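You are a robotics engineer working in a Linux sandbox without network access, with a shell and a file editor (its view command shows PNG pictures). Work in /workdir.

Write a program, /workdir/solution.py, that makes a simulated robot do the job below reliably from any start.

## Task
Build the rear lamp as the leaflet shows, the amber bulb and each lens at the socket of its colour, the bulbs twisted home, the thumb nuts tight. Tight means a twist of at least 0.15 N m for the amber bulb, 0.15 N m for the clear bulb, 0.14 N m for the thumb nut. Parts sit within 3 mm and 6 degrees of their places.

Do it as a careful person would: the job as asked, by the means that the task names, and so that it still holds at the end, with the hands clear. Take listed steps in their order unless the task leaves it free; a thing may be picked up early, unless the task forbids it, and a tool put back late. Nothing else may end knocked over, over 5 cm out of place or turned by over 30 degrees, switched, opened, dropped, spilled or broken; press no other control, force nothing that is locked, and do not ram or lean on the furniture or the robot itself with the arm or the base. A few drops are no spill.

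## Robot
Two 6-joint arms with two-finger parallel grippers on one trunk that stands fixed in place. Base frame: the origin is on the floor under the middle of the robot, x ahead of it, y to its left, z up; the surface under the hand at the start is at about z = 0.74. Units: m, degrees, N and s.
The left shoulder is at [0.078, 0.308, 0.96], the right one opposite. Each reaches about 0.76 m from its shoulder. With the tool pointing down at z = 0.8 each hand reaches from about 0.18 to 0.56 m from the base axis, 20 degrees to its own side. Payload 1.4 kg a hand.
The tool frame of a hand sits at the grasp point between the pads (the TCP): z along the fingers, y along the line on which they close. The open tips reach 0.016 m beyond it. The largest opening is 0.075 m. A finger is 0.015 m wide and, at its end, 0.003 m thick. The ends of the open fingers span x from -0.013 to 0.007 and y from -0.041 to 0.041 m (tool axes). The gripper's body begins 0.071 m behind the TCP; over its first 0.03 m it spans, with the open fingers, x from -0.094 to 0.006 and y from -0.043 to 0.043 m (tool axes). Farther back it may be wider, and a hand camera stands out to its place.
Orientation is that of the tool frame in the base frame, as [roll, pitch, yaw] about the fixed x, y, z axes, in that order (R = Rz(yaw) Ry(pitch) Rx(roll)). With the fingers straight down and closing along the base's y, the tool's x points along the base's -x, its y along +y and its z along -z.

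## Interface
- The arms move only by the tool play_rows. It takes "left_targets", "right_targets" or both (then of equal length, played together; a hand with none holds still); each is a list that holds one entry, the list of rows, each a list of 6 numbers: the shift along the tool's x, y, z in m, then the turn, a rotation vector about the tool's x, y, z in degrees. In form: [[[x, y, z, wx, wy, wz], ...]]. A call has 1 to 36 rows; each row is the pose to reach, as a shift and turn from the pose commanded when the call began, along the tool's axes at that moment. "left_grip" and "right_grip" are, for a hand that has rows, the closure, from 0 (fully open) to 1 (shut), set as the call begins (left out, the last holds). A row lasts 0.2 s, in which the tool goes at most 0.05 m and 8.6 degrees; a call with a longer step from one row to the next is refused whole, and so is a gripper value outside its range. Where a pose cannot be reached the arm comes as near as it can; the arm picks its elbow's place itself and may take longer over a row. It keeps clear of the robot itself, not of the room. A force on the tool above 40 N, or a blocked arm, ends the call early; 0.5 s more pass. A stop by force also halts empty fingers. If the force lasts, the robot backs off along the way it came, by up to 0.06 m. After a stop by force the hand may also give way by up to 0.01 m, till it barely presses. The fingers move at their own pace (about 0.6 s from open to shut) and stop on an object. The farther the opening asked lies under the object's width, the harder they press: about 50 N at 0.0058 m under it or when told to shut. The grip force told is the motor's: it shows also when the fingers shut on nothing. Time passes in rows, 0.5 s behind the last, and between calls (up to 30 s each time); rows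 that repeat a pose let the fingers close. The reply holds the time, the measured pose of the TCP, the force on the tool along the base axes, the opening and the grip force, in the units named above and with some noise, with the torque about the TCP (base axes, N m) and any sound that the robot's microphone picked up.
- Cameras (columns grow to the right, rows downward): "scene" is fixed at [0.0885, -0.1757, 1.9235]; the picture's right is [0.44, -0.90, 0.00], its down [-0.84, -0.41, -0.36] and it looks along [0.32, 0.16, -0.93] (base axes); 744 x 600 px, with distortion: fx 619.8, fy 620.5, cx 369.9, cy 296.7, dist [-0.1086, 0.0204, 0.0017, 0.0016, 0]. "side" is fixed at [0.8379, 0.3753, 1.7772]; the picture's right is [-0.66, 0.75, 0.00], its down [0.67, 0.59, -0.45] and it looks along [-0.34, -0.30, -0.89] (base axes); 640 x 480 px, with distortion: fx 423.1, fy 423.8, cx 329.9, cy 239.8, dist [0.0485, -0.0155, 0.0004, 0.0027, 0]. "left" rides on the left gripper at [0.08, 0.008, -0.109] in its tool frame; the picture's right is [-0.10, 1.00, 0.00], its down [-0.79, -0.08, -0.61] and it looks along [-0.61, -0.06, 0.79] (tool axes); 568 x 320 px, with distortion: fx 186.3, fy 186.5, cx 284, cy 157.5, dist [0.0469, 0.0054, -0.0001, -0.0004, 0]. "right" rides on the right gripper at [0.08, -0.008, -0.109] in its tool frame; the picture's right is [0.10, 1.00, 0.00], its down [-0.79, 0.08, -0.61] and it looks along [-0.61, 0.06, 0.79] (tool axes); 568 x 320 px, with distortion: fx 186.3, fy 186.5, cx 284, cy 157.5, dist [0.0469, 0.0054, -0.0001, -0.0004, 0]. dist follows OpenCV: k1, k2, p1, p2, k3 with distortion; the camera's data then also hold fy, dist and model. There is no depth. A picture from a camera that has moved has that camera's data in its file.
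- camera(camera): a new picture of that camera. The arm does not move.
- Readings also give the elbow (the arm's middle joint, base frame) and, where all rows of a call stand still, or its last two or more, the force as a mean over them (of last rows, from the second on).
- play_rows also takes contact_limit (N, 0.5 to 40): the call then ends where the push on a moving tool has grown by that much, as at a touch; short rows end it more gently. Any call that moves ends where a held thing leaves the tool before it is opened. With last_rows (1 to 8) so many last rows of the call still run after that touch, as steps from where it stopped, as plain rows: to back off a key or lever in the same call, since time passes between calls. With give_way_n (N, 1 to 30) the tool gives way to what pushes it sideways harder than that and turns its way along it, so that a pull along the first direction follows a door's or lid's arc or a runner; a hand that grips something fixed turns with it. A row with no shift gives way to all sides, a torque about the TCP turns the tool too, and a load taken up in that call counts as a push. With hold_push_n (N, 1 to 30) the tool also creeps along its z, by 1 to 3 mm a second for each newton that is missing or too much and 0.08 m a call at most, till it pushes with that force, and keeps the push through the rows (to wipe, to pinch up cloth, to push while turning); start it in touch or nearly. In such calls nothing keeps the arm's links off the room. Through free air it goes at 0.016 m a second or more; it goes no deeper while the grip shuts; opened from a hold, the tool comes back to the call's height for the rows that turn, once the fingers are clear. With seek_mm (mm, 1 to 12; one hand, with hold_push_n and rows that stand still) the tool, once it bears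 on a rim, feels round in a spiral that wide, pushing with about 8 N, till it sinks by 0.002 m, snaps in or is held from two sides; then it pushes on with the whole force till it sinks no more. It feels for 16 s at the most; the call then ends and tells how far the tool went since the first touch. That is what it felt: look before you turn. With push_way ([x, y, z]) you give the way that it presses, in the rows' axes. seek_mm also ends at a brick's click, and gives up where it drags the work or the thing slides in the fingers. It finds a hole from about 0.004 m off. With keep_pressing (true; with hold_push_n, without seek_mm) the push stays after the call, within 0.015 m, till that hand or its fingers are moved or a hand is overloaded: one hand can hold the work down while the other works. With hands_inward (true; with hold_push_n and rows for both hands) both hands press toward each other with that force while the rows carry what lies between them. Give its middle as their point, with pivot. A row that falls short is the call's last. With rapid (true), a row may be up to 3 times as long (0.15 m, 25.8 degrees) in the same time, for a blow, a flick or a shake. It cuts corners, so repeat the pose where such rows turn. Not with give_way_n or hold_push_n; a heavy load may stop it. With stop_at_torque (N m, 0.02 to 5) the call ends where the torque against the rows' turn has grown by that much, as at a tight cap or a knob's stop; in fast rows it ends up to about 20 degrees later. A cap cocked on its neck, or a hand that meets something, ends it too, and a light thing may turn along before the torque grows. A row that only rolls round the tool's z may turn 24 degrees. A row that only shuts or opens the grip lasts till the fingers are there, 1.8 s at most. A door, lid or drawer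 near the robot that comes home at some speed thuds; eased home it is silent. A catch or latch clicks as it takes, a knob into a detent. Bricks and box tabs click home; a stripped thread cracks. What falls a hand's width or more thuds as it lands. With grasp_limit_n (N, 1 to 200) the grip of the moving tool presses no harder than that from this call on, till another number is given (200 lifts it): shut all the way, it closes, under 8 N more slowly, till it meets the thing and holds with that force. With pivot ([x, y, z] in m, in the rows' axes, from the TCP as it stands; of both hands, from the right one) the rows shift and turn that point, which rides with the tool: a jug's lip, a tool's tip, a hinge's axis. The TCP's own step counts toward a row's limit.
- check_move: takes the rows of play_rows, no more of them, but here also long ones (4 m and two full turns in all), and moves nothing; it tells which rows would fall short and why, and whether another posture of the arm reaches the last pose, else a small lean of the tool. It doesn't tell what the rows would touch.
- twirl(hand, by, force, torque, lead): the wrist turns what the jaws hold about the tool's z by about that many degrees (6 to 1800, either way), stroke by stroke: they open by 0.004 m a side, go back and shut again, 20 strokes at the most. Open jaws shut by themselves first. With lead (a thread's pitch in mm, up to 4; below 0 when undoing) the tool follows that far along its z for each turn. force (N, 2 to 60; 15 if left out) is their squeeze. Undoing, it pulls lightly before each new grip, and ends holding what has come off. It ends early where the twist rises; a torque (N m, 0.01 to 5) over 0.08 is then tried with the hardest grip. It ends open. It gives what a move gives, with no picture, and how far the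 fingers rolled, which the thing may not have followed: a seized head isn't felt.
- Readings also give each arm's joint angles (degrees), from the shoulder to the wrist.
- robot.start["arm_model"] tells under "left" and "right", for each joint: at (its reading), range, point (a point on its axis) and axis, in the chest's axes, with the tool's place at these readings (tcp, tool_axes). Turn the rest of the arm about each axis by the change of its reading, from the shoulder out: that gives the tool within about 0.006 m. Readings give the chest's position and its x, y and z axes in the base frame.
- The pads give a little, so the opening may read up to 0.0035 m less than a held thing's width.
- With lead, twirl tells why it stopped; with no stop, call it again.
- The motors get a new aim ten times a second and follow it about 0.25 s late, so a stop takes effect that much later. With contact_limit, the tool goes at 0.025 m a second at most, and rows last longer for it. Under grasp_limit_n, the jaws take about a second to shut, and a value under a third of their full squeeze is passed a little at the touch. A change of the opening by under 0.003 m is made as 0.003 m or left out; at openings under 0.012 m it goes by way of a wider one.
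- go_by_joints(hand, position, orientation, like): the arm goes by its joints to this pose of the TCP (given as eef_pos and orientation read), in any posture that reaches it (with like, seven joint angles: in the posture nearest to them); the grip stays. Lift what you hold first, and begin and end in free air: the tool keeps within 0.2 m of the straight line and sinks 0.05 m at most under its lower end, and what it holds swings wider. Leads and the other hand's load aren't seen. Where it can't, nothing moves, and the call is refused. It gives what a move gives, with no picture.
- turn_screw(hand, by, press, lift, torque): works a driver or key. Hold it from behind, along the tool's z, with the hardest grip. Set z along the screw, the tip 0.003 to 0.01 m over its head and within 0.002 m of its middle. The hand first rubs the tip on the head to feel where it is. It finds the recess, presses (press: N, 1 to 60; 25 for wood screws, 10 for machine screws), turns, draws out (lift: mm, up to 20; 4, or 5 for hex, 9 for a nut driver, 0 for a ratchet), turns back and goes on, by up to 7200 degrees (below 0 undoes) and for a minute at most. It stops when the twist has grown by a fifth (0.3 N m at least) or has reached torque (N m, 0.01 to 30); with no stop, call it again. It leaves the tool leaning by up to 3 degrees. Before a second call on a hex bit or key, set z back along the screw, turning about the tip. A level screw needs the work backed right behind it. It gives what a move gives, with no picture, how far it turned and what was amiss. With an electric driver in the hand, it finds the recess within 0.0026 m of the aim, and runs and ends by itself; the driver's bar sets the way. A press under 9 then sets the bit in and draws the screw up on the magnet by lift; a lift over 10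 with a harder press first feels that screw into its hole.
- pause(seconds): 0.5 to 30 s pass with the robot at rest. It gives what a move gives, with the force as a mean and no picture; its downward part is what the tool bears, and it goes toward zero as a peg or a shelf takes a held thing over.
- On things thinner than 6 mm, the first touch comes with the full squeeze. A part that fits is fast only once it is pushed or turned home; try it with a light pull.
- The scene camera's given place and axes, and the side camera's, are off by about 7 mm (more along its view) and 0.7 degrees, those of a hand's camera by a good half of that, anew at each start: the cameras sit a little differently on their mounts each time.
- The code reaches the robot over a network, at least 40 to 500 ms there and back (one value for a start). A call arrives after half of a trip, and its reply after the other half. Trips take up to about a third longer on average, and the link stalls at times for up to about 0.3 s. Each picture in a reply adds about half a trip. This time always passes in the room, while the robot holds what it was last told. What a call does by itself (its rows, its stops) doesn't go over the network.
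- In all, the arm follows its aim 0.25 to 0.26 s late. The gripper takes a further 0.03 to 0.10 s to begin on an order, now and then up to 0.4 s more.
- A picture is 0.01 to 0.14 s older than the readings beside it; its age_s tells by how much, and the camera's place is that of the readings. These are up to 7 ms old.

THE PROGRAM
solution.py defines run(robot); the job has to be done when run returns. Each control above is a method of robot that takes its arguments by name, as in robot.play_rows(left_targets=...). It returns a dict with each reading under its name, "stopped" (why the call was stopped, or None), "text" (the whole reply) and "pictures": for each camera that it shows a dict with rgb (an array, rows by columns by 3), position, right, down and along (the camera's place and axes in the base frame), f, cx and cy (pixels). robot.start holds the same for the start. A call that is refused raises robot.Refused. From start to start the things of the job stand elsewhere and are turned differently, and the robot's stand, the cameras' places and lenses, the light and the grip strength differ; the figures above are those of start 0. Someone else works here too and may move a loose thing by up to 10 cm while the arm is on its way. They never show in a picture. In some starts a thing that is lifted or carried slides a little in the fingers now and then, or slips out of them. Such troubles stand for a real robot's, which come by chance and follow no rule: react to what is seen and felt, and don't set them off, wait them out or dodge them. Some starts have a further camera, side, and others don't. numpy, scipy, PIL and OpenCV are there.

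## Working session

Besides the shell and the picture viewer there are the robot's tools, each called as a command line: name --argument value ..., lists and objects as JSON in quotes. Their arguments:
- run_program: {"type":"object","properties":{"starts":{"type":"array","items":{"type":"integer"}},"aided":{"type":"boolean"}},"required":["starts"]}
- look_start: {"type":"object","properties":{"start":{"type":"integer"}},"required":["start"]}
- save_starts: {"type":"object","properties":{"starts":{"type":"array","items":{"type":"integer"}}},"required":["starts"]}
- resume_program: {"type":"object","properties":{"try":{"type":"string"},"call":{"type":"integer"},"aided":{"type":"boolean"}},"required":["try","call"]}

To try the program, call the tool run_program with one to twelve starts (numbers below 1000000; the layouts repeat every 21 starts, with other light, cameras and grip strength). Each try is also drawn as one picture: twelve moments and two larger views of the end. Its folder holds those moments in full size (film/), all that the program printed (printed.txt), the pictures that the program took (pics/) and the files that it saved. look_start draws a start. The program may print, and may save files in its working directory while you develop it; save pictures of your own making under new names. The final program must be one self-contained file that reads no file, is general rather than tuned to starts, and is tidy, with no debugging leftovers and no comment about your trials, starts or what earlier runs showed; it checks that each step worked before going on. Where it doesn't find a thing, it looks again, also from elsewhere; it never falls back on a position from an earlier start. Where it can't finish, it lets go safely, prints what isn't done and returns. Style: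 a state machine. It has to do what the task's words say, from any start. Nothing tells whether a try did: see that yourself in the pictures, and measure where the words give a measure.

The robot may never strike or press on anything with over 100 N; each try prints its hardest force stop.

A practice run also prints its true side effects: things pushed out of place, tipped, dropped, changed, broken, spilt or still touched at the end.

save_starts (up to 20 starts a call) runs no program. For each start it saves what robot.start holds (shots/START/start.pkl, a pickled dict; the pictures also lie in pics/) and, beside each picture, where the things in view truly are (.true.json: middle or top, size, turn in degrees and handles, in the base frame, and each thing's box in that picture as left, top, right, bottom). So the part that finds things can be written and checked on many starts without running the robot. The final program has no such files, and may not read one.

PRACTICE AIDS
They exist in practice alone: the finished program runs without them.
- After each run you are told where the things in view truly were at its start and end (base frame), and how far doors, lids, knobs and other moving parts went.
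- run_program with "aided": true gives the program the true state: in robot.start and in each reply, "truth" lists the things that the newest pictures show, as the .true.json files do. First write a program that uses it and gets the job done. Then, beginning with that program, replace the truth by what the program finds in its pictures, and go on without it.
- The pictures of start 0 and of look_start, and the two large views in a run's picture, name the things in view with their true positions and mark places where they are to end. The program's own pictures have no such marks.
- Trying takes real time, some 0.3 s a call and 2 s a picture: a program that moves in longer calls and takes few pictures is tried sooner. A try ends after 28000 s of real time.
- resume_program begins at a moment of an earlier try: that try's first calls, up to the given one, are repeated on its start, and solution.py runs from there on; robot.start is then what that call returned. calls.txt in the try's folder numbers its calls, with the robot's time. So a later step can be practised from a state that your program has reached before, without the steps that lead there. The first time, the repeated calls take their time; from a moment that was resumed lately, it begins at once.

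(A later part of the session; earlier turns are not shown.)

```bash
cd /workdir && cat src/p7_hands.py
```

```text
# ---------------------------------------------------------------- what the hands do

PARKED_SWING = rad(90)
SLIDE = np.diag(np.r_[np.array([3, 0.3, 3]) * MM, rad([2, 8, 2])] ** 2)
PADS = np.array([0, 0, 10 * MM])
TIGHT, SNUG, RUBBING = 0.27, 0.19, 0.08


class Hands:
    """The skills. One arm at a time is out over the bench; the other waits at the side."""

    def __init__(self, world):
        self.world, self.arm = world, None

    def park(self, arm=None):
        arm, self.arm = arm or self.arm, None
        if arm:
            way = Planner(self.world, arm.held).route(arm, np.r_[arm.q[0], FOLDED[1:]])
            arm.travel(way + [np.r_[SIDE[arm.hand] * PARKED_SWING, FOLDED[1:]]], 0.22)

    def go(self, arm, T, opening=None):
        goal = arm.reading_for(T)
        if np.isnan(goal).any():
            raise Trouble(f"the {arm.hand} arm cannot reach that far")
        if arm is not self.arm:
            self.park()
            self.arm = arm
            arm.travel([np.r_[np.clip(goal[0], -rad(45), rad(45)), FOLDED[1:]]], 0.22)
        if opening is not None and abs(arm.width - opening) > 2 * MM:
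            arm.open(opening)
        arm.travel(Planner(self.world, arm.held).route(arm, goal), 0.12 if arm.held else 0.2)

    def rise(self, height=0.05):
        arm = self.arm
        if np.isnan(arm.reading_for(shift(z=height) @ arm.T)).any():
            arm.travel([arm.q + RAISE * height / 0.08], 0.06)
        else:
            arm.glide(shift(z=height) @ arm.T, free=False)

    def view(self, point, distance, turn=0.0, arms=None):
        """Brings a camera, with open fingers, to where it sees a point well."""
        self.go(*Planner(self.world).viewpoint(point, distance, turn, arms), OPENING)

    def expect(self, item):
        """Looks at a thing that has to be in view, and gives the picture."""
        item.loosen(spread(0.4, 0.02, 0.02, 0.15))
        view = self.world.look(self.arm, item)
        if not self.world.identify(self.arm, view, item):
            item.status = Status.SPOTTED
            raise Trouble(f"the {item.name} is not where it was")
        return view

    def see_held(self, view):
        """Fits the held part to a picture, where it was gripped or, if it has slid in the fingers, near there."""
        arm, part = self.arm, self.arm.held
        carry = lever(part.T[:3, 3] - apply(arm.T, PADS)) @ part.axes()
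        part.loosen(carry @ SLIDE @ carry.T / 40)
        self.world.observe(arm, view, part, [Stance(part.T, carry @ SLIDE @ carry.T, 0.15)], sure=0.6)

    # Carrying

    def pick_up(self, part, way):
        """Tells whether the part is held; it is left alone if it turns out to lie otherwise than planned for."""
        arm = way.arm

        def tool(height=0.0):
            return shift(z=height) @ part.T @ way.spin @ way.grip.tool

        planned = tool()
        self.go(arm, tool(0.05), part.opening)
        for height in (0.022, 0.0):
            self.expect(part)
            change = gap(planned, tool())
            if norm(change[:3]) > 8 * MM or norm(change[3:]) > rad(10):
                self.rise(0.03)
                return False
            arm.glide(tool(height), 0.04, free=height > 0)
        part.status = Status.SPOTTED
        arm.settle(tool(), 2 * MM, 2.5 * MM)
        if gap(tool(), arm.T)[2] > 6 * MM:
            raise Trouble(f"the fingers did not get down to the {part.name}")
        arm.shut(part.force)
        if not part.widths[0] < arm.width < part.widths[1]:
            raise Trouble(f"the grip on the {part.name} is {arm.width / MM:.0f} mm wide")
        local = inv(arm.T) @ part.T @ way.spin
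        local[1, 3] -= apply(local, way.grip.tool[:3, 3])[1]
        carry = lever(arm.T[:3, :3] @ (local[:3, 3] - PADS))
        part.put(arm.T @ local, carry @ part.in_hand @ carry.T, arm)
        part.status, part.nudges, arm.held, arm.held_width = Status.KNOWN, 0, part, arm.width
        self.rise()
        self.see_held(self.world.picture(arm))
        return True

    def end_spin(self, goal):
        """The spin in which the held part can best be brought to a pose."""
        arm, part = self.arm, self.arm.held
        planner = Planner(self.world, part, lenient=True)
        cost, i = planner.cheapest(arm, goal @ part.spins @ inv(part.local), part.release)
        return part.spins[i] if cost < np.inf else None

    def let_go(self, T, cov, parent=None):
        part = self.arm.held
        part.put(T, cov, parent)
        self.arm.open(part.release)
        self.rise()

    def set_down(self, goal):
        arm, part, spin = self.arm, self.arm.held, self.end_spin(goal)
        if spin is None:
            raise Trouble(f"there is no way to put the {part.name} down")
        self.go(arm, shift(z=0.04) @ goal @ spin @ inv(part.local))
        self.see_held(self.world.look(arm))
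        arm.glide(shift(z=-2 * MM) @ goal @ spin @ inv(part.local), 0.04, free=False)
        part.status = Status.SPOTTED
        self.let_go(shift(*gap(goal @ spin, part.T)[:2]) @ goal, spread(2.5, 0.3, 0.3, 3))
        self.world.identify(arm, self.world.look(arm, part), part)

    def put_aside(self):
        """Puts the held part down: a plate on its rest, any other at a free spot clear of the housing."""
        part, housing = self.arm.held, self.world.housing
        if isinstance(part, Plate):
            goals = [self.world.rests[part].T @ shift(z=part.raised)]
        else:
            around = apply(housing.T, box((-200, 200), (-90, 90), (0, 0)))
            spots = Planner(self.world, part).free_spots(part, [around])
            spots.sort(key=lambda spot: spot[0] + 5 * norm(spot[1] - part.middle()[:2]))
            goals = [T for _, (x, y) in spots for T in part.set_downs(x, y)]
        self.set_down(next((T for T in goals if self.end_spin(T) is not None), goals[0]))

    def stir(self, T, radius):
        """Slides the tool from a pose out to a circle, round it, and back."""
        a = np.linspace(0, 3 * np.pi, 16)[1:]
        r = radius * np.minimum(np.minimum(a, 3 * np.pi - a) / (np.pi / 2), 1)
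        self.arm.follow([self.arm.reading_for(shift(x, y) @ T) for x, y in zip(r * np.cos(a), r * np.sin(a))], free=False)

    def fit(self):
        """Lowers the held part into its seat, and lets go."""
        arm, part, housing = self.arm, self.arm.held, self.world.housing
        spin = self.end_spin(part.at_release(housing))
        if spin is None:
            raise Trouble(f"there is no way to bring the {part.name} to its seat")

        def tool(height):
            return part.over_seat(housing, height) @ spin @ inv(part.local)

        self.go(arm, tool(part.hover + 0.035))
        self.see_held(self.expect(housing))
        enter = self.hook_in if isinstance(part, Reflector) else self.feel_in
        for _ in range(3):
            arm.glide(tool(part.hover), 0.04)
            self.see_held(self.world.look(arm))
            housing.loosen(spread(0.7, 0.02, 0.02, 0.3))
            if enter(part, tool):
                if part.aim < part.mouth - 10 * MM:
                    arm.glide(shift(z=tool(part.aim)[2, 3] - arm.T[2, 3]) @ arm.T, 0.03, free=False)
                part.status, part.turned = Status.SEATED, 0.0
                return self.let_go(part.over_seat(housing, part.seat), part.in_seat, housing)
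            self.rise(part.hover - part.mouth)
        raise Trouble(f"the {part.name} does not go in")

    def feel_in(self, part, tool):
        """Sinks the hovering part a little past the mouth of its seat, and stirs it there while it is caught.
        A nut sinks too little on its stud to feel that, so it is always stirred, and then looked at."""
        arm, is_nut = self.arm, isinstance(part, Nut)
        probe = tool(max(part.mouth - 7 * MM, part.aim))
        arm.settle(tool(part.hover), 0.9 * MM)
        arm.sink(probe[2, 3])
        # An arm that bears on something creeps outward.
        centre = shift(*self.outward(probe) * -1.5 * MM + UP * MM) @ probe
        for radius in (3 * MM, 5 * MM):
            if is_nut or gap(probe, arm.T)[2] > 3.5 * MM:
                self.stir(centre, radius)
        miss = gap(probe, arm.T)
        if is_nut:
            self.see_held(self.world.look(arm))
            miss = gap(tool(part.aim), arm.T)
            return norm(miss[:2]) < 2.2 * MM and 0 < miss[2] < 8 * MM
        return miss[2] < 4 * MM

    def hook_in(self, part, tool):
        """A reflector fits its socket closely: it is set down tilted and a little short, slid outward until
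        the low edge of its hole meets the socket, and then set straight."""
        arm, mouth = self.arm, part.over_seat(self.world.housing, part.mouth)[:3, 3]
        out = self.outward(tool(part.mouth))

        def tilted(tilt, beyond, over):
            turn = pose(rot(np.cross(out, UP) * rad(tilt)), mouth + (out * beyond + UP * over) * MM)
            return turn @ pose(p=-mouth) @ tool(part.mouth)

        tilt = next((t for t in (9, 6, 3) if posture_cost(arm, tilted(t, 0, 0), 0) < np.inf), 0)
        arm.glide(tilted(tilt, -3, 7), 0.03)
        arm.settle(tilted(tilt, -3, 7), 1.2 * MM)
        path = [(-3, over) for over in (5, 2, -1, -3)] + [(-3 + 8 * t, -4 - 2 * t) for t in np.linspace(0, 1, 7)]
        arm.follow([arm.reading_for(tilted(tilt, *point)) for point in path], free=False)
        if part.T[2, 3] > mouth[2] - 1.5 * MM:
            return False
        arm.glide(tilted(0, 0, -10), 0.025, free=False)
        return part.T[2, 3] < mouth[2] - 4 * MM

    def outward(self, T):
        return unit((T[:3, 3] - ARM_BASE[self.arm.hand]) * (1, 1, 0))

    def rub_in(self, part, hanging):
        """Presses with the shut fingertips on the highest point of a hanging part, and draws and stirs it to its seat."""
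        point = max(part.presses, key=lambda p: apply(hanging, p)[2])
        start = apply(hanging, point)
        poses = np.array([pinch_above(start, pitch, yaw) for pitch in (0, 15, 30) for yaw in rad(np.arange(0, 360, 15))])
        planner = Planner(self.world, part, lenient=True)
        (cost, i), arm = min(((planner.cheapest(arm, shift(z=2 * MM) @ poses, 0), arm) for arm in self.world.arms),
                             key=lambda way: way[0])
        if cost < np.inf:
            self.go(arm, shift(z=0.03) @ poses[i], 0)
            self.world.look(arm)
            arm.glide(shift(z=-5 * MM) @ poses[i], 0.03, free=False)
            for radius in (2.5 * MM, 5 * MM):
                self.stir(shift(*(apply(part.T, point) - start)[:2], -6 * MM) @ poses[i], radius)
            self.rise()

    # Turning

    def turn_home(self, part, arm, pitch, first, last):
        """Turns a bulb or a nut clockwise, stroke by stroke, until it is tight."""
        housing = self.world.housing

        def tool(yaw):
            return pose(p=part.over_seat(housing, 0)[:3, 3]) @ part.turn_grip(pitch, yaw)

        def swing(start, end, free):
            count = int(np.ceil(abs(end - start) / rad(7.5)))
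            arm.follow([arm.reading_for(tool(yaw)) for yaw in np.linspace(start, end, count + 1)[1:]], free)

        first = min(first, (first + last) / 2 + rad(part.most_turn) / 4)
        self.go(arm, shift(z=0.05) @ tool(first), part.turn_opening)
        self.expect(housing)
        arm.glide(tool(first), 0.04)
        for stroke in itertools.takewhile(lambda _: part.turned <= part.most_turn, itertools.count()):
            if stroke % 3 == 0:
                self.expect(housing)
            yaw, torque, snug = first - rad(7), 0.0, 0
            swing(first, yaw, True)
            idle = arm.moment[2]
            arm.shut(50)
            if not part.widths[0] < arm.width < part.widths[1]:
                self.world.doubt(part, arm.width < part.widths[0])
                raise Trouble(f"the grip on the seated {part.name} is {arm.width / MM:.0f} mm wide")
            while yaw > last and torque < TIGHT and snug < 4:
                step = 4 if torque > RUBBING else np.clip(part.easy_turn - part.turned, 14, 75)
                step = min(rad(step), yaw - last + 1e-6)
                swing(yaw, yaw - step, False)
                yaw, part.turned, torque = yaw - step, part.turned + deg(step), arm.moment[2] - idle
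                snug = snug + 1 if torque > SNUG else 0
            arm.open(part.turn_opening)
            housing.loosen(spread(1, 0.02, 0.02, 0.4 if torque < RUBBING else 3))
            if torque >= TIGHT or snug >= 4:
                self.world.tick_off(part)
                return self.rise()
            swing(yaw, first, True)
        self.world.doubt(part, True)
        raise Trouble(f"the {part.name} does not get tight")

    # Hauling the housing

    def pull(self, stud, pull):
        """Pinches a stud and draws the housing along the bench by it."""
        world, housing = self.world, self.world.housing
        planner = Planner(world, housing)
        height = 44 * MM if world.bezel.parent is housing else 36 * MM
        steps = [shift(*pull * t) for t in np.linspace(0, 1, 5)]

        def tool(pitch, yaw):
            return pinch_above(apply(housing.T, (stud, 0, height)), pitch, yaw)

        options = []
        for arm, pitch, turn in itertools.product(world.arms, range(0, 56, 5), rad([0, -30, 30])):
            yaw = heading(apply(housing.T, (stud, 0, 0)) + np.r_[pull / 2, 0] - ARM_BASE[arm.hand]) + turn
            poses = np.array(steps) @ tool(pitch, yaw)
            cost = planner.strain(arm, poses).max() + (pitch / 35) ** 2 + abs(turn)
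            options.append((cost + max(planner.crowding(T, 0.02) for T in poses) if cost < 9 else np.inf, arm, pitch, yaw))
        cost, arm, pitch, yaw = min(options, key=lambda option: option[0])
        if cost == np.inf:
            raise Trouble("no hand can pull the housing")
        before = housing.T
        self.go(arm, shift(z=0.05) @ tool(pitch, yaw), 36 * MM)
        self.expect(housing)
        if norm(gap(before, housing.T)[:2]) > 0.01:
            return
        arm.glide(tool(pitch, yaw), 0.04, free=False)
        arm.shut(20)
        if not 2 * MM < arm.width < 22 * MM:
            raise Trouble("the fingers missed the stud")
        start, held = tool(pitch, yaw), arm.T
        housing.status = Status.SPOTTED
        try:
            arm.glide(steps[-1] @ start, 0.05, free=False)
            short = pull - gap(held, arm.T)[:2]
            if 6 * MM < norm(short) < 0.03:
                arm.glide(shift(*short) @ steps[-1] @ start, 0.04, free=False)
        finally:
            housing.put(on_bench(*trailed(place_of(housing.T), stud, gap(held, arm.T)[:2])), spread(6, 0.3, 0.1, 4))
        arm.open(30 * MM)
        self.rise()
```

```bash
cd /workdir && cat src/p8_job.py
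```

```text
# ---------------------------------------------------------------- the job as a state machine

State = enum.Enum("State", "START CALIBRATE SURVEY INSPECT CHOOSE HAUL FETCH FIT CHECK TURN RECOVER FINISH GIVE_UP END")


class Job:
    """Each state is the method of its name, and returns the next state."""
    MOST_SETBACKS, MOST_PULLS = 24, 9

    def __init__(self, robot):
        self.world = w = World(robot)
        self.hands = Hands(w)
        self.steps = [w.reflectors, w.bulbs, [w.seal], w.lenses, [w.bezel], w.nuts]
        self.parts = [part for step in self.steps for part in step]
        self.item, self.calibrated, self.housing_placed = None, False, False
        self.setbacks, self.pulls, self.fits_left = 0, 0, 0

    def run(self):
        state = State.START
        while state is not State.END:
            state = self.step(state)

    def step(self, state):
        try:
            return getattr(self, state.name.lower())()
        except (Trouble, self.world.arms[0].robot.Refused) as trouble:
            print(f"{state.name.lower()}: {trouble}")
            self.setbacks += 1
            return State.RECOVER if self.setbacks <= self.MOST_SETBACKS else State.GIVE_UP

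    def start(self):
        for arm in self.world.arms:
            self.hands.park(arm)
            if not any(self.world.learn_mount(arm) for _ in range(2)):
                print(f"the {arm.hand} camera's mount is taken as given")
        return State.CALIBRATE

    def calibrate(self):
        """Both hands look at the long parts from several sides, which tells how their joints are off."""
        w, hands = self.world, self.hands
        hands.park()
        long = [w.housing, w.seal, w.bezel]
        for camera in w.cameras:
            if any(item.status == Status.LOST for item in long):
                w.survey(camera)
        for arm in w.arms:
            seen = sorted((t for t in long if t.status > Status.LOST), key=lambda t: norm(t.middle() - ARM_BASE[arm.hand]))
            hits = 0
            for item in sorted(seen[:2], key=lambda t: t is w.bezel):
                for distance, turn in ((0.16, 0), (0.12, rad(40) * SIDE[arm.hand] * (-1) ** hits)):
                    hands.view(item.middle(), distance, turn, [arm])
                    hits += w.observe(arm, w.picture(arm), item)
            if hits < 2:
                for item in long:
                    item.status = Status.LOST
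                raise Trouble(f"the {arm.hand} camera did not find the long parts")
        w.rests = {plate: Rest(w.belief, plate) for plate in (w.seal, w.bezel) if plate.status > Status.LOST}
        self.calibrated = True
        hands.park()
        w.survey(w.cameras[0])
        return State.SURVEY

    def survey(self):
        """Looks for what is lost: with the fixed cameras, then with the hands from all over the bench."""
        w, hands = self.world, self.hands

        def missing():
            return any(item.status == Status.LOST for item in [w.housing] + self.parts)

        for camera in w.cameras:
            if missing():
                hands.park()
                w.survey(camera)
        front, right, left = w.edges
        for y, x in itertools.product(np.linspace(left - 0.15, right + 0.15, 4), (front + 0.1, front + 0.3)):
            if missing():
                hands.view(np.array([x, y, BENCH]), 0.2)
                w.look(hands.arm)
                w.survey(hands.arm)
        if missing():
            w.false_hits.clear()
        return State.CHOOSE

    def inspect(self):
        """Takes a close look at a thing whose place is known only roughly, and at others like it nearby."""
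        w, hands, item = self.world, self.hands, self.item
        for turn in np.roll(rad([0, 50, -50]), self.setbacks):
            hands.view(item.middle(), 0.06 + item.shape.radius / 2, turn)
            view = w.look(hands.arm)
            for other in [item] + [t for t in w.small_parts if t is not item]:
                if other is item or (other.status == Status.SPOTTED and view.shows(other.cloud()).all()
                                     and norm(other.middle() - view.T[:3, 3]) < 0.24):
                    w.identify(hands.arm, view, other)
            if item.status >= Status.KNOWN and (item is not w.housing or item.sockets):
                return State.CHOOSE
        if item in w.small_parts:
            w.false_hits.append((item.name, item.cloud()))
        item.status = Status.LOST
        return State.SURVEY

    def choose(self):
        """Picks the first thing that is still to do, in the leaflet's order."""
        w = self.world
        if not self.calibrated:
            return State.CALIBRATE
        unsure = [item for item in [w.housing] + self.parts if item.status == Status.SPOTTED]
        if unsure:
            hand = (self.hands.arm or w.arms[0]).T[:3, 3]
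            self.item = min(unsure, key=lambda item: (item is not w.housing, norm(item.middle() - hand)))
            return State.INSPECT
        step = next((step for step in self.steps if any(part.status < Status.DONE for part in step)), None)
        if step is None:
            return State.FINISH
        self.item = max((part for part in step if part.status < Status.DONE), key=lambda part: part.status)
        if Status.LOST in (w.housing.status, self.item.status):
            self.setbacks += 3
            return State.SURVEY if self.setbacks <= self.MOST_SETBACKS else State.GIVE_UP
        if self.item.status == Status.SEATED and not self.item.most_turn:
            return State.CHECK
        if not self.housing_placed:
            return State.HAUL
        return State.TURN if self.item.status == Status.SEATED else State.FETCH

    def haul(self):
        """Makes one step of bringing the housing within easy reach: clears a part away, or pulls at a stud."""
        way, blockers = Haul(self.world).plan()
        if not way or self.pulls >= self.MOST_PULLS:
            self.housing_placed = True
            return State.CHOOSE
        swept = [at_places(HOUSING.cloud * 1.15, passed).reshape(-1, 3) for _, _, passed in way]
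        if not blockers:
            self.pulls += 1
            self.hands.pull(*way[0][:2])
        elif not any(self.move_away(part, swept) for part in blockers):
            raise Trouble("the way of the housing cannot be cleared")
        return State.CHOOSE

    def move_away(self, part, keep_out, goal=None):
        way = Planner(self.world, part).relay(part, goal, keep_out)
        if way and self.hands.pick_up(part, way):
            self.hands.set_down(way.goal)
        return way is not None

    def fetch(self):
        """Picks up the handiest part of this step; if none can go straight to its seat, first puts one elsewhere."""
        w = self.world
        step = next(step for step in self.steps if self.item in step)
        tasks = [(part, x, part.at_release(w.housing, x))
                 for part in step if part.status == Status.KNOWN for x in w.seats(part)]
        best, limit = None, HOPELESS
        for part, x, goal in tasks:
            way = Planner(w, part).transfer(part, goal, limit)
            if way:
                best, limit = (part, x, way), way.cost
        if best:
            self.item, self.item.seat_x, way = best
            self.fits_left = 2 * self.hands.pick_up(self.item, way)
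            return State.FIT if self.fits_left else State.CHOOSE
        if any(self.move_away(part, [], goal) for part, _, goal in tasks) or any(self.clear_for(*task) for task in tasks):
            return State.CHOOSE
        self.housing_placed, self.item.status, self.setbacks = False, Status.SPOTTED, self.setbacks + 3
        raise Trouble(f"there is no way to bring the {self.item.name} to its seat")

    def clear_for(self, part, _, goal):
        """Moves a small part away that keeps the hand from this one, or from its seat."""
        w = self.world
        others = [t for t in w.small_parts if t is not part and t.status == Status.KNOWN]
        planner = Planner(w, part, *others)
        way = planner.transfer(part, goal) or planner.relay(part, goal)
        if way is None:
            return False
        hand = apply(part.T @ way.spin @ way.grip.tool, gripper_cloud(round(part.opening / MM)))
        keep_out = [hand[hand[:, 2] < BENCH + 0.07], part.cloud(), apply(way.goal, part.shape.cloud * 2)]
        floor = Floor(keep_out)
        near = sorted(others, key=lambda t: floor.room(t.cloud()).min())
        return any(self.move_away(t, keep_out) for t in near if floor.room(t.cloud()).min() < 0.02)

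    def fit(self):
        self.fits_left -= 1
        self.hands.fit()
        self.fits_left = 0
        return State.CHOOSE

    def check(self):
        """Looks whether a part that was let go sits in its seat; one that hangs is rubbed in."""
        w, hands, part = self.world, self.hands, self.item
        for turn in rad([0, 40, -40]):
            hands.view(part.middle(), 0.06 + part.shape.radius / 3, turn, hands.arm and [hands.arm])
            w.housing.loosen(spread(0.5, 0.02, 0.02, 0.2))
            view = w.look(hands.arm, w.housing)
            w.identify(hands.arm, view, w.housing)
            seated = w.sight(hands.arm, view, part)
            astray = w.sight(hands.arm, view, part, Stance(part.T, spread(3, 8, 6, 2), 0))
            if seated.good(max(0.55, astray.fit - 0.15)) and part.distance_to(seated.T) < SEAT_TOLERANCE:
                w.take_in(hands.arm, view, part, seated)
                w.tick_off(part)
                return State.CHOOSE
            if part.may_be_rubbed() and astray.good(0.7) and SEAT_TOLERANCE < part.distance_to(astray.T) < 0.035:
                part.nudges += 1
                hands.rub_in(part, astray.T)
                w.housing.loosen(spread(2, 0.02, 0.02, 1))
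                return State.CHECK
        w.doubt(part)
        raise Trouble(f"the {part.name} is not seated")

    def turn(self):
        w, part = self.world, self.item
        stroke = Planner(w, part).stroke(part, pose(p=part.over_seat(w.housing, 0)[:3, 3]))
        if stroke is None:
            self.housing_placed = False
            raise Trouble(f"no hand can turn the {part.name}")
        self.hands.turn_home(part, *stroke)
        return State.CHOOSE

    def recover(self):
        """Frees the hand and lifts it. What it held is put down, or is looked for where it fell."""
        w, hands, arm = self.world, self.hands, self.hands.arm
        if arm:
            part = arm.held
            w.mishaps.append((arm, arm.T))
            if w.housing.status == Status.KNOWN and norm(arm.T[:3, 3] - w.housing.middle()) < 0.18:
                w.housing.status = Status.SPOTTED
            if part and arm.width < arm.held_width / 2:
                part.put(part.resting(part.T[:3, :3], *part.middle()[:2]), spread(8, 1, 1, 3))
                part.status, arm.held, self.fits_left = Status.SPOTTED, None, 0
            if not arm.held:
                arm.open(min(arm.width + 14 * MM, OPENING))
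            if arm.T[2, 3] < BENCH + 0.13:
                hands.rise()
            if arm.held:
                hands.see_held(w.look(arm))
                if self.fits_left > 0:
                    return State.FIT
                hands.put_aside()
        w.housing.loosen(spread(2, 0.02, 0.02, 1))
        return State.CHOOSE

    def finish(self):
        self.hands.park()
        print("The lamp is built.")
        return State.END

    def give_up(self):
        arm = self.hands.arm
        for action in (self.recover, lambda: arm and arm.open(OPENING), self.hands.park):
            try:
                action()
            except (Trouble, self.world.arms[0].robot.Refused) as trouble:
                print(f"give up: {trouble}")
        print("Not done:", ", ".join(part.name for part in self.parts if part.status < Status.DONE))
        return State.END


def run(robot):
    Job(robot).run()
```

```bash
cd /workdir && cat src/p5a_parts.py src/p5b_world.py
```

```text
# ---------------------------------------------------------------- the things of the job

class Status(enum.IntEnum):
    LOST = 0        # its place is unknown
    SPOTTED = 1     # found by its colour and plan
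    KNOWN = 2       # its outline was fitted in a picture from nearby
    SEATED = 3      # in the lamp
    DONE = 4        # in the lamp, and checked or turned home


def turns(count, span=2 * np.pi):
    return [rot_z(a) for a in np.arange(count) * span / count]


ALL_ROUND = np.array([pose(R) for R in turns(36)])
END_FOR_END = np.array([pose(R) for R in turns(2)])
SEAT_TOLERANCE = 3.5 * MM

# A way to hold a part: the tool's pose in the part's frame.
Grip = collections.namedtuple("Grip", "tool cost")
# A way in which a part may lie, with its covariance; the unusual ones must fit better by their handicap.
Stance = collections.namedtuple("Stance", "T cov handicap")


def pinch(point, pitch, depth, yaw=0.0):
    """The tool, leant by pitch degrees, with a point between its pads and depth short of their tips."""
    return pose(pointing_down(yaw, rad(pitch), yaw), point) @ shift(z=depth - FINGER[0, 0])


def pinch_above(point, pitch, yaw=0.0):
    """As pinch, with the lowest corner of the tips at the height of the point."""
    G = pinch(point, pitch, 4 * MM, yaw)
    return shift(z=point[2] - apply(G, TIP)[:, 2].min()) @ G


class Item(Thing):
    """A thing that is looked for on the bench, by its stuff and by its section at a height."""
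    stuff, section, raised = "other", 0.0, 0.0
    headings = turns(45, np.pi)
    doubt = spread(5, 0.3, 0.1, 2)

    def __init__(self, belief, name, shape, extras=()):
        super().__init__(belief, name, shape, extras)
        self.status = Status.LOST

    def resting(self, R, x, y, floor=0.0):
        """Its pose with the axes R, its middle over x, y and its lowest point at the height floor."""
        p = (x, y, 0) - R @ self.shape.centre
        return pose(R, (p[0], p[1], BENCH + floor - (self.shape.cloud @ R[2]).min()))

    def spot(self, overview, world):
        poses = [self.resting(R, 0, 0, self.raised) for R in self.headings]
        return overview.find(self.stuff, self.shape, poses, self.raised + self.section)

    def stances(self, world):
        return [Stance(self.T, spread(30, 0.1, 0.1, 8), 0.15)]


class Leaflet(Item):
    """A sheet that leans back from its foot."""
    SLOPE = pose(rot_y(rad(-59)))

    def __init__(self, belief):
        super().__init__(belief, "leaflet", LEAFLET_FOOT, [(LEAFLET_SHEET, self.SLOPE @ shift(LEAFLET_SHEET.half[0]))])

    def spot(self, overview, world):
        across, up = np.linspace(-0.2, 0.2, 9), (0.008, 0.04, 0.1, 0.17, 0.25)
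        sheet = apply(self.SLOPE, [(s, y, 0) for s in up for y in across])
        beside = apply(self.SLOPE, [(s, y, 0) for s in up[:4] for y in (-0.225, 0.225)])
        before = np.array([(-0.01, y, 0) for y in across])
        front, right, left = world.edges
        best, reach = np.array([front + 0.45, (right + left) / 2, 0]), np.array([0.25, 0.45, rad(24)])
        for counts in ((37, 61, 13), (11, 11, 9)):
            places = best + reach * np.stack(np.meshgrid(*[np.linspace(-1, 1, n) for n in counts]), -1).reshape(-1, 3)
            inside, *outside = (overview.mean(self.stuff, P, places) for P in (sheet, beside, before))
            scores = inside - np.mean(outside, 0)
            best, reach = places[scores.argmax()], reach * 3 / counts
        return scores.max(), on_bench(*best)


class Block(Item):
    stuff, section = "wood", 6 * MM


class Rest(Item):
    """The rack that a plate lies on at the start."""

    def __init__(self, belief, plate):
        super().__init__(belief, f"rest of the {plate.name}", REST_SPINE,
                         [(REST_BAR, shift(x)) for x in (-0.115, -0.037, 0.037, 0.115)])
        self.put(shift(z=-plate.raised) @ plate.T, spread(0.1, 0.1, 0.01, 0.01))
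        self.status = Status.KNOWN


class Housing(Item):
    stuff, section = "black", 20 * MM

    def __init__(self, belief):
        glands = [(GLAND, spin @ shift(0.108, 0.047, 0.004)) for spin in END_FOR_END]
        super().__init__(belief, "housing", HOUSING,
                         glands + [(SOCKET, shift(x)) for x in SOCKETS] + [(STUD, shift(x)) for x in STUDS])
        self.sockets, self.fitted = {}, []

    def features(self):
        return self.pieces() + [(part.shape, part.local) for part in self.fitted]

    def spot(self, overview, world):
        top = next((plate for plate in (world.bezel, world.seal) if plate.parent is self), None)
        if top is None:
            score, T = super().spot(overview, world)
        else:
            poses = [on_bench(0, 0, heading(R[:, 0]), top.seat) for R in self.headings]
            score, T = overview.find(top.stuff, top.shape, poses, top.seat + top.section)
            T = shift(z=-top.seat) @ T
        return score, T @ END_FOR_END[int(T[:3, 0] @ self.T[:3, 0] < 0)]

    def read_sockets(self, view):
        """Tells the colour of each socket, if the picture shows all three."""
        rings = [apply(self.T, circle(9.3 * MM, 26.5 * MM, 0, x)[:, :3]) for x in SOCKETS]
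        if all(view.shows(ring).mean() > 0.7 for ring in rings):
            pixels = [np.round(view.project(ring[view.shows(ring)])).astype(int) for ring in rings]
            r, g, b = np.log([view.rgb[u[:, 1], u[:, 0]].mean(0) + 4 for u in pixels]).T
            clear = np.argmin(r - b)
            red, amber = sorted({0, 1, 2} - {clear}, key=lambda i: g[i] - b[i])
            self.sockets = {"amber": SOCKETS[amber], "red": SOCKETS[red], "clear": SOCKETS[clear]}


class Part(Item):
    """A loose part of the lamp. Heights are those of its foot over the bench, when it is over its seat: it hovers
    for a last look, is caught at the mouth if it is off, and is aimed down to aim. presses are points to rub it in by."""
    headings, spins = turns(1), ALL_ROUND
    side_tilt, presses, details = None, (), []
    in_hand, in_seat = spread(1.2, 0.8, 1.5, 1.5), spread(0.8, 0.6, 1, 0.1)
    seat_x, most_turn, turned, nudges = 0.0, 0, 0.0, 0

    def features(self):
        return self.pieces() + [(shape, np.eye(4)) for shape in self.details]

    def may_be_rubbed(self):
        return bool(self.presses) and self.nudges < 3

    def over_seat(self, housing, height, x=None):
        return housing.T @ shift(self.seat_x if x is None else x, 0, height)

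    def at_release(self, housing, x=None):
        return self.over_seat(housing, max(self.seat, self.aim) + 3 * MM, x)

    def upright(self, x, y, floor=0.0):
        return self.resting(np.eye(3), x, y, floor)

    def on_side(self, x, y, count, floor=0.0):
        return [self.resting(R @ rot_y(rad(self.side_tilt)), x, y, floor) for R in turns(count)]

    def stance(self, T, cov, handicap):
        carry = lever(T[:3, 3] - apply(T, self.shape.centre))
        return Stance(T, carry @ cov @ carry.T, handicap)

    def stances(self, world):
        x, y, _ = self.middle()
        floors = world.floors(self)
        found = [self.stance(self.upright(x, y, floor), spread(7, 0.3, 0.2, 0.1), 0.03) for floor in floors]
        found += [self.stance(self.upright(x, y, floor), spread(7, 5, 9, 0.1), 0.1) for floor in floors[-1:]]
        if self.side_tilt:
            found += [self.stance(T, spread(7, 1, 3, 12), 0.15) for T in self.on_side(x, y, 12)]
        return found

    def stances_at_seats(self, world):
        """In each seat nearby, and caught on its way in."""
        found = []
        for x in world.seats(self):
            seat = self.over_seat(world.housing, self.seat, x)
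            if norm(seat[:2, 3] - self.middle()[:2]) < 0.04:
                lean = min(15, deg(8 * MM / self.shape.radius))
                found += [Stance(seat, self.in_seat, 0.0), self.stance(shift(z=0.01) @ seat, spread(4, 7, lean, 1), 0.1)]
        return found

    def set_downs(self, x, y):
        return [self.upright(x, y)]


class Reflector(Part):
    stuff, section, side_tilt, details = "chrome", 26 * MM, 62.8, [REFLECTOR_WALL]
    grips = [Grip(pinch_above((0, 0, 21.5 * MM), p), (p / 30) ** 2) for p in range(-45, 66, 5)]
    widths, opening, release, force = (46 * MM, 57 * MM), 68 * MM, 63 * MM, 50
    seat, hover, mouth, aim = 8 * MM, 40 * MM, 26.5 * MM, 7 * MM

    def __init__(self, belief):
        super().__init__(belief, "reflector", REFLECTOR)


class Bulb(Part):
    side_tilt, details = 82, [BULB_CAP]
    grips = [Grip(pinch((0, 0, GLOBE), p, 6 * MM), (p / 50) ** 2) for p in range(-130, 131, 5)]
    widths, opening, release, force = (20 * MM, 28 * MM), 40 * MM, 36 * MM, 30
    seat, hover, mouth, aim = 13 * MM, 36 * MM, 26.5 * MM, 10 * MM
    in_hand = spread(1.2, 0.8, 3, 3)
    easy_turn, most_turn, turn_opening = 40, 260, 38 * MM

    def __init__(self, belief, colour):
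        super().__init__(belief, f"{colour} bulb", BULB[colour])
        self.colour, self.stuff = colour, "amber" if colour == "amber" else "grey"

    def spot(self, overview, world):
        found = [overview.find(self.stuff, self.shape, self.on_side(0, 0, 24), 11 * MM)]
        holes = world.bulb_holes()
        if len(holes):
            found.append(overview.find(self.stuff, self.shape, [self.upright(0, 0, 4 * MM)], 4 * MM + GLOBE,
                                       lambda P: norm(P[..., None, :2] - holes, axis=-1).min(-1) < 7 * MM))
        return max(found, key=lambda option: option[0])

    def stances(self, world):
        x, y, _ = self.middle()
        found = [self.stance(T, spread(6, 1, 3, 12), 0.03)
                 for floor in world.floors(self) for T in self.on_side(x, y, 12, floor)]
        return found + [self.stance(self.upright(*hole, 4 * MM), spread(2.5, 1, 2, 0.1), 0.0)
                        for hole in world.bulb_holes() if norm(hole - (x, y)) < 0.035]

    def set_downs(self, x, y):
        return self.on_side(x, y, 8)

    def turn_grip(self, pitch, yaw):
        return pinch((0, 0, self.seat + GLOBE), pitch, 6.5 * MM, yaw)


class Lens(Part):
    section = 18 * MM
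    grips = [Grip(pinch_above((0, 0, 11 * MM), p), (p / 30) ** 2) for p in range(-20, 56, 5)]
    widths, opening, release, force = (52 * MM, 62 * MM), 73 * MM, 67 * MM, 25
    seat, hover, mouth, aim = 32 * MM, 52 * MM, 40 * MM, 30 * MM
    presses = [(0, 0, 38 * MM)]

    def __init__(self, belief, colour):
        super().__init__(belief, f"{colour} lens", LENS[colour])
        self.colour = self.stuff = colour


class Nut(Part):
    stuff, section = "black", 9 * MM
    grips = [Grip(pinch_above((0, 0, 4 * MM), p), (p / 18) ** 2) for p in range(-10, 51, 5)]
    widths, opening, release, force = (15 * MM, 22 * MM), 36 * MM, 30 * MM, 30
    seat, hover, mouth, aim = 48 * MM, 56 * MM, 49 * MM, 44 * MM
    in_hand = spread(1.5, 0.4, 0.7, 0.7)
    easy_turn, most_turn, turn_opening = 1800, 3400, 32 * MM

    def __init__(self, belief):
        super().__init__(belief, "thumb nut", NUT)

    def turn_grip(self, pitch, yaw):
        return pinch_above((0, 0, self.seat - min(self.turned / 360, 6) * MM + 5 * MM), pitch, yaw)


class Plate(Part):
    """Is held by the web between two holes, and drops the last of its way, as the fingers cannot follow."""
    headings, spins, raised = Item.headings, END_FOR_END, 17 * MM
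    in_hand, in_seat = spread(1.5, 1, 1.5, 1.5), spread(0.8, 0.4, 0.08, 0.3)

    @staticmethod
    def web_grips(thickness):
        """The tips reach 6 mm under the plate, and the fingers cross it midway on the web."""
        grips, depth = [], 6 * MM + thickness / 2
        edges = np.vstack([np.linspace(TIP[0], TIP[1], 40), np.linspace(TIP[0], (FINGER_FRONT, 0, -0.01), 40),
                           np.linspace(TIP[1], (FINGER[3, 1], 0, FINGER[3, 0]), 40)])
        for pitch, yaw in itertools.product(range(-30, 61, 3), (np.pi / 2, -np.pi / 2)):
            G = pinch_above((PITCH / 2 * MM, 0, -6 * MM), pitch, yaw)
            P = apply(G, edges)
            across = P[np.abs(P[:, 2] - P[:, 2].min() - depth) < 0.5 * MM, 1]
            grips.append(Grip(shift(y=-(across.min() + across.max()) / 2) @ G, (pitch / 30) ** 2))
        return grips

    def stances(self, world):
        x, y, _ = self.middle()
        R = rot_z(heading(self.T[:3, 0]))
        return [Stance(self.resting(R, x, y, self.raised), spread(25, 0.3, 0.2, 8), 0.1),
                Stance(self.T, spread(15, 10, 5, 8), 0.15)]

    def set_downs(self, x, y):
        return []


class Seal(Plate):
    stuff, section, grips = "blue", 1 * MM, Plate.web_grips(SEAL.height)
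    widths, opening, release, force = (14 * MM, 29 * MM), 36 * MM, 27 * MM, 25
    seat, hover, mouth, aim = 30 * MM, 66 * MM, 49 * MM, 47 * MM
    presses = [(x * MM, 0, SEAL.height) for x in (-PITCH / 2, PITCH / 2)]

    def __init__(self, belief):
        super().__init__(belief, "seal", SEAL)


class Bezel(Plate):
    stuff, section, grips = "grey", 4 * MM, Plate.web_grips(BEZEL.height)
    widths, opening, release, force = (10 * MM, 25 * MM), 30 * MM, 20 * MM, 40
    seat, hover, mouth, aim = 36 * MM, 80 * MM, 70 * MM, 65 * MM
    presses = [(x * MM, 0, BEZEL.height) for x in (-120, 120)]

    def __init__(self, belief):
        super().__init__(belief, "bezel", BEZEL)


# ---------------------------------------------------------------- the world as known

class World:
    """Both arms, the cameras and all things, kept up to date by pictures."""

    def __init__(self, robot):
        self.belief = belief = Belief()
        self.arms = [Arm(robot, hand, belief) for hand in HANDS]
        self.cameras = [FixedCamera(robot, name, belief) for name in ("scene", "side") if name in robot.start["pictures"]]
        self.housing, self.seal, self.bezel = Housing(belief), Seal(belief), Bezel(belief)
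        self.leaflet = Leaflet(belief)
        self.blocks = [Block(belief, "reflector block", REFLECTOR_BLOCK, [(PEG, shift(x)) for x in (-0.08, 0, 0.08)]),
                       Block(belief, "bulb block", BULB_BLOCK)]
        self.lenses = [Lens(belief, colour) for colour in ("red", "amber", "clear")]
        self.reflectors = [Reflector(belief) for _ in SOCKETS]
        self.nuts = [Nut(belief) for _ in STUDS]
        self.bulbs = [Bulb(belief, colour) for colour in ("amber", "clear", "clear")]
        self.small_parts = self.lenses + self.reflectors + self.nuts + self.bulbs
        self.items = [self.leaflet, self.housing, self.seal, self.bezel] + self.blocks + self.small_parts
        self.rests, self.false_hits, self.mishaps, self.edges = {}, [], [], None

    def things(self, *ignore):
        """All things whose place is known, at least roughly."""
        return [t for t in self.items + list(self.rests.values()) if t.status > Status.LOST and t not in ignore]

    def seats(self, part):
        """The free places along the housing that a part may go to."""
        sockets = self.housing.sockets
        if not sockets:
            return []
        if isinstance(part, Plate):
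            return [0.0]
        if isinstance(part, Lens) or isinstance(part, Bulb) and part.colour == "amber":
            return [sockets[part.colour]]
        places = STUDS if isinstance(part, Nut) else [sockets["red"], sockets["clear"]] if isinstance(part, Bulb) else SOCKETS
        taken = [t.seat_x for t in self.small_parts if type(t) is type(part) and t.status >= Status.SEATED]
        return [x for x in places if x not in taken]

    def tick_off(self, part):
        part.status = Status.DONE
        if not part.most_turn:
            self.housing.fitted.append(part)

    @staticmethod
    def doubt(part, for_good=False):
        """A part may not be in its seat after all, and has to be looked for."""
        part.put(part.T, spread(5, 3, 3, 3))
        part.status, part.nudges = Status.SPOTTED, 4 if for_good else part.nudges + 1

    def notice_seated(self, part):
        """Takes a part that is found in a free seat, or near enough to be rubbed in, as seated, unless that was in vain."""
        near = 0.025 if part.may_be_rubbed() else SEAT_TOLERANCE
        for x in self.seats(part) if part.nudges < 4 else ():
            seat = part.over_seat(self.housing, part.seat, x)
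            d = gap(seat, part.T)
            if max(norm(d[:2]), d[2], -d[2] - 7 * MM, tilt_of(part.T) * part.shape.radius) < near:
                part.put(seat, part.in_seat, self.housing)
                part.seat_x, part.status = x, Status.SEATED

    def bulb_holes(self):
        block = self.blocks[1]
        holes = apply(block.T, [(x, 0, 0) for x, _ in block.shape.holes])[:, :2]
        return holes if block.status > Status.LOST else holes[:0]

    def floors(self, part):
        """The heights of the bench and of the broad things that a part may be lying on."""
        below = [t for t in self.things(part, self.leaflet) if isinstance(t.shape, Slab)
                 and (np.abs(apply(inv(t.T), part.middle())[:2]) < t.shape.half + 0.015).all()]
        return [0.0] + sorted(t.T[2, 3] + t.shape.height - BENCH for t in below)[-1:]

    # Finding things in the whole picture

    def survey(self, eye):
        """Looks for all lost things in one picture of a fixed camera or a hand."""
        view = self.picture(eye)
        overview = Overview(view)
        if eye is self.cameras[0]:
            self.edges = overview.bench_edges()
        front, right, left = self.edges
        overview.cover([(x, y, BENCH) for x in (front + 3 * MM, Overview.FAR) for y in (right + 6 * MM, left - 6 * MM)],
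                       0, inside=False)
        for P in [P for arm in self.arms if eye in self.cameras for P in arm.bulk()]:
            overview.cover(P)
        for thing in self.things():
            self.rule_out(overview, thing)
        for least, item in itertools.product((0.48, 0.28), self.items):
            if item.status == Status.LOST:
                self.spot(eye, overview, item, least if item in self.small_parts else 0.3)

    def spot(self, eye, overview, item, least):
        free = overview.free
        for name, P in self.false_hits:
            if name == item.name:
                overview.cover(P)
        if item is self.blocks[1] and self.blocks[0].status > Status.LOST:
            overview.cover(self.blocks[0].cloud())
        score, T = item.spot(overview, self)
        overview.free = free
        if score < least:
            return
        item.put(T, item.doubt + spread(60, 0, 0, 0))
        sight = unit(T[:3, 3] - overview.view.T[:3, 3])
        information = np.zeros((6, 6))
        information[:3, :3] = (np.eye(3) - np.outer(sight, sight)) / (3 * MM) ** 2
        self.take_in(eye, overview.view, item, Sighting(T, information))
        item.status = Status.SPOTTED
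        self.rule_out(overview, item)

    def rule_out(self, overview, thing):
        """Keeps the search for other things off this one. Parts may stand on the blocks, so these stay open."""
        if not isinstance(thing, Block):
            P = thing.cloud()
            P = np.vstack([P, P * (1, 1, 0) + UP * BENCH]) if isinstance(thing.shape, Slab) else P
            overview.cover(P, 4 if isinstance(thing.shape, Slab) else 2)

    # Fitting outlines

    def picture(self, eye):
        """A picture in which the camera's own gripper is marked as blind."""
        view = eye.picture()
        if eye in self.arms:
            for sign in (1, -1):
                for near, far in itertools.pairwise(apply(eye.T, finger_corners(eye.width, sign))):
                    view.blank(np.vstack([near, far]), 3)
            view.blank(apply(eye.T, box((-94, 7), (-50, 50), (-100, -70))), 5)
        return view

    def apparent(self, eye, thing):
        carry = lever(thing.T[:3, 3] - eye.camera(eye.errors)[:3, 3])
        return thing.blocks() + [(eye, -carry @ eye.jacobian(eye.camera))]

    def sight(self, arm, view, thing, stance=None):
        """Fits a thing to the picture, where it is expected or in the given stance."""
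        view.T = arm.camera(arm.errors)
        cov = self.belief.expected(self.apparent(arm, thing))
        own = self.housing.fitted if thing is self.housing else []
        others = [piece for t in self.things(thing, *own) for piece in t.placed()]
        if stance is None:
            return locate(view, thing.features(), thing.T, cov, others)
        return locate(view, thing.features(), stance.T, cov + stance.cov, others)

    def take_in(self, eye, view, thing, sighting):
        seen = inv(view.T) @ sighting.T
        self.belief.learn(self.apparent(eye, thing), lambda: gap(thing.T, eye.camera(eye.errors) @ seen),
                          sighting.information)

    def observe(self, arm, view, thing, stances=(), sure=0.8):
        """Takes in the stance that fits best, the expected one first. Tells whether any fitted."""
        best, chosen = self.sight(arm, view, thing), None
        merit = best.evidence()
        for stance in () if best.good(sure) else stances:
            sighting = self.sight(arm, view, thing, stance)
            if sighting.evidence(stance.handicap) > max(merit, LEAST_EVIDENCE) and self.has_room(thing, sighting.T):
                best, chosen, merit = sighting, stance, sighting.evidence(stance.handicap)
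        if merit <= 0:
            return False
        if chosen is not None:
            thing.put(chosen.T, chosen.cov + spread(3, 0, 0, 0), thing.parent)
        self.take_in(arm, view, thing, best)
        return True

    def has_room(self, thing, T):
        """Whether a small part could be at T without sticking in a thing whose place is well known."""
        P = apply(T, thing.shape.cloud)
        solids = [piece for t in self.things(thing) if t.status >= Status.KNOWN for piece in t.placed()]
        return thing not in self.small_parts or all(shape.distance(apply(inv(A), P)).min() > -4 * MM for shape, A in solids)

    def landmarks(self, view):
        """The things that help to tell where the hand is, broad ones first."""
        return [t for t in [self.housing, self.bezel, self.seal] + self.lenses + self.reflectors + self.nuts
                if t.status == Status.KNOWN and t.parent is None
                and norm(t.middle() - view.T[:3, 3]) < 0.28 + t.shape.radius and view.shows(t.cloud()).mean() > 0.35]

    def look(self, arm, *leave):
        """Takes a hand picture and learns from the landmarks in it, but for the given things."""
        view = self.picture(arm)
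        for thing in self.landmarks(view):
            if thing not in leave:
                sighting = self.sight(arm, view, thing)
                if sighting.good(0.7, 20):
                    self.take_in(arm, view, thing, sighting)
        return view

    def identify(self, arm, view, item):
        """Finds out how a thing lies that is about where it is believed to be."""
        sure = 0.8 if item.status >= Status.KNOWN else 0.9
        stances = item.stances(self) + (item.stances_at_seats(self) if isinstance(item, Part) else [])
        if not self.observe(arm, view, item, stances, sure):
            return False
        item.status = Status.KNOWN
        if isinstance(item, Part):
            self.notice_seated(item)
        if item is self.housing and not item.sockets:
            view.T = arm.camera(arm.errors)
            item.read_sockets(view)
        return True

    def learn_mount(self, arm):
        """Tells from the outline of the open fingers how the camera sits on the hand."""
        view = arm.picture()
        fingers = Thing(self.belief, "fingers", Fingers())
        fingers.put(arm.T, spread(0.2, 0.4, 0.1, 0.1), arm)
        sighting = locate(view, fingers.pieces(), fingers.T, self.belief.expected(self.apparent(arm, fingers)))
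        if sighting.good(0.6, 60):
            self.take_in(arm, view, fingers, sighting)
        return sighting.good(0.6, 60)
```

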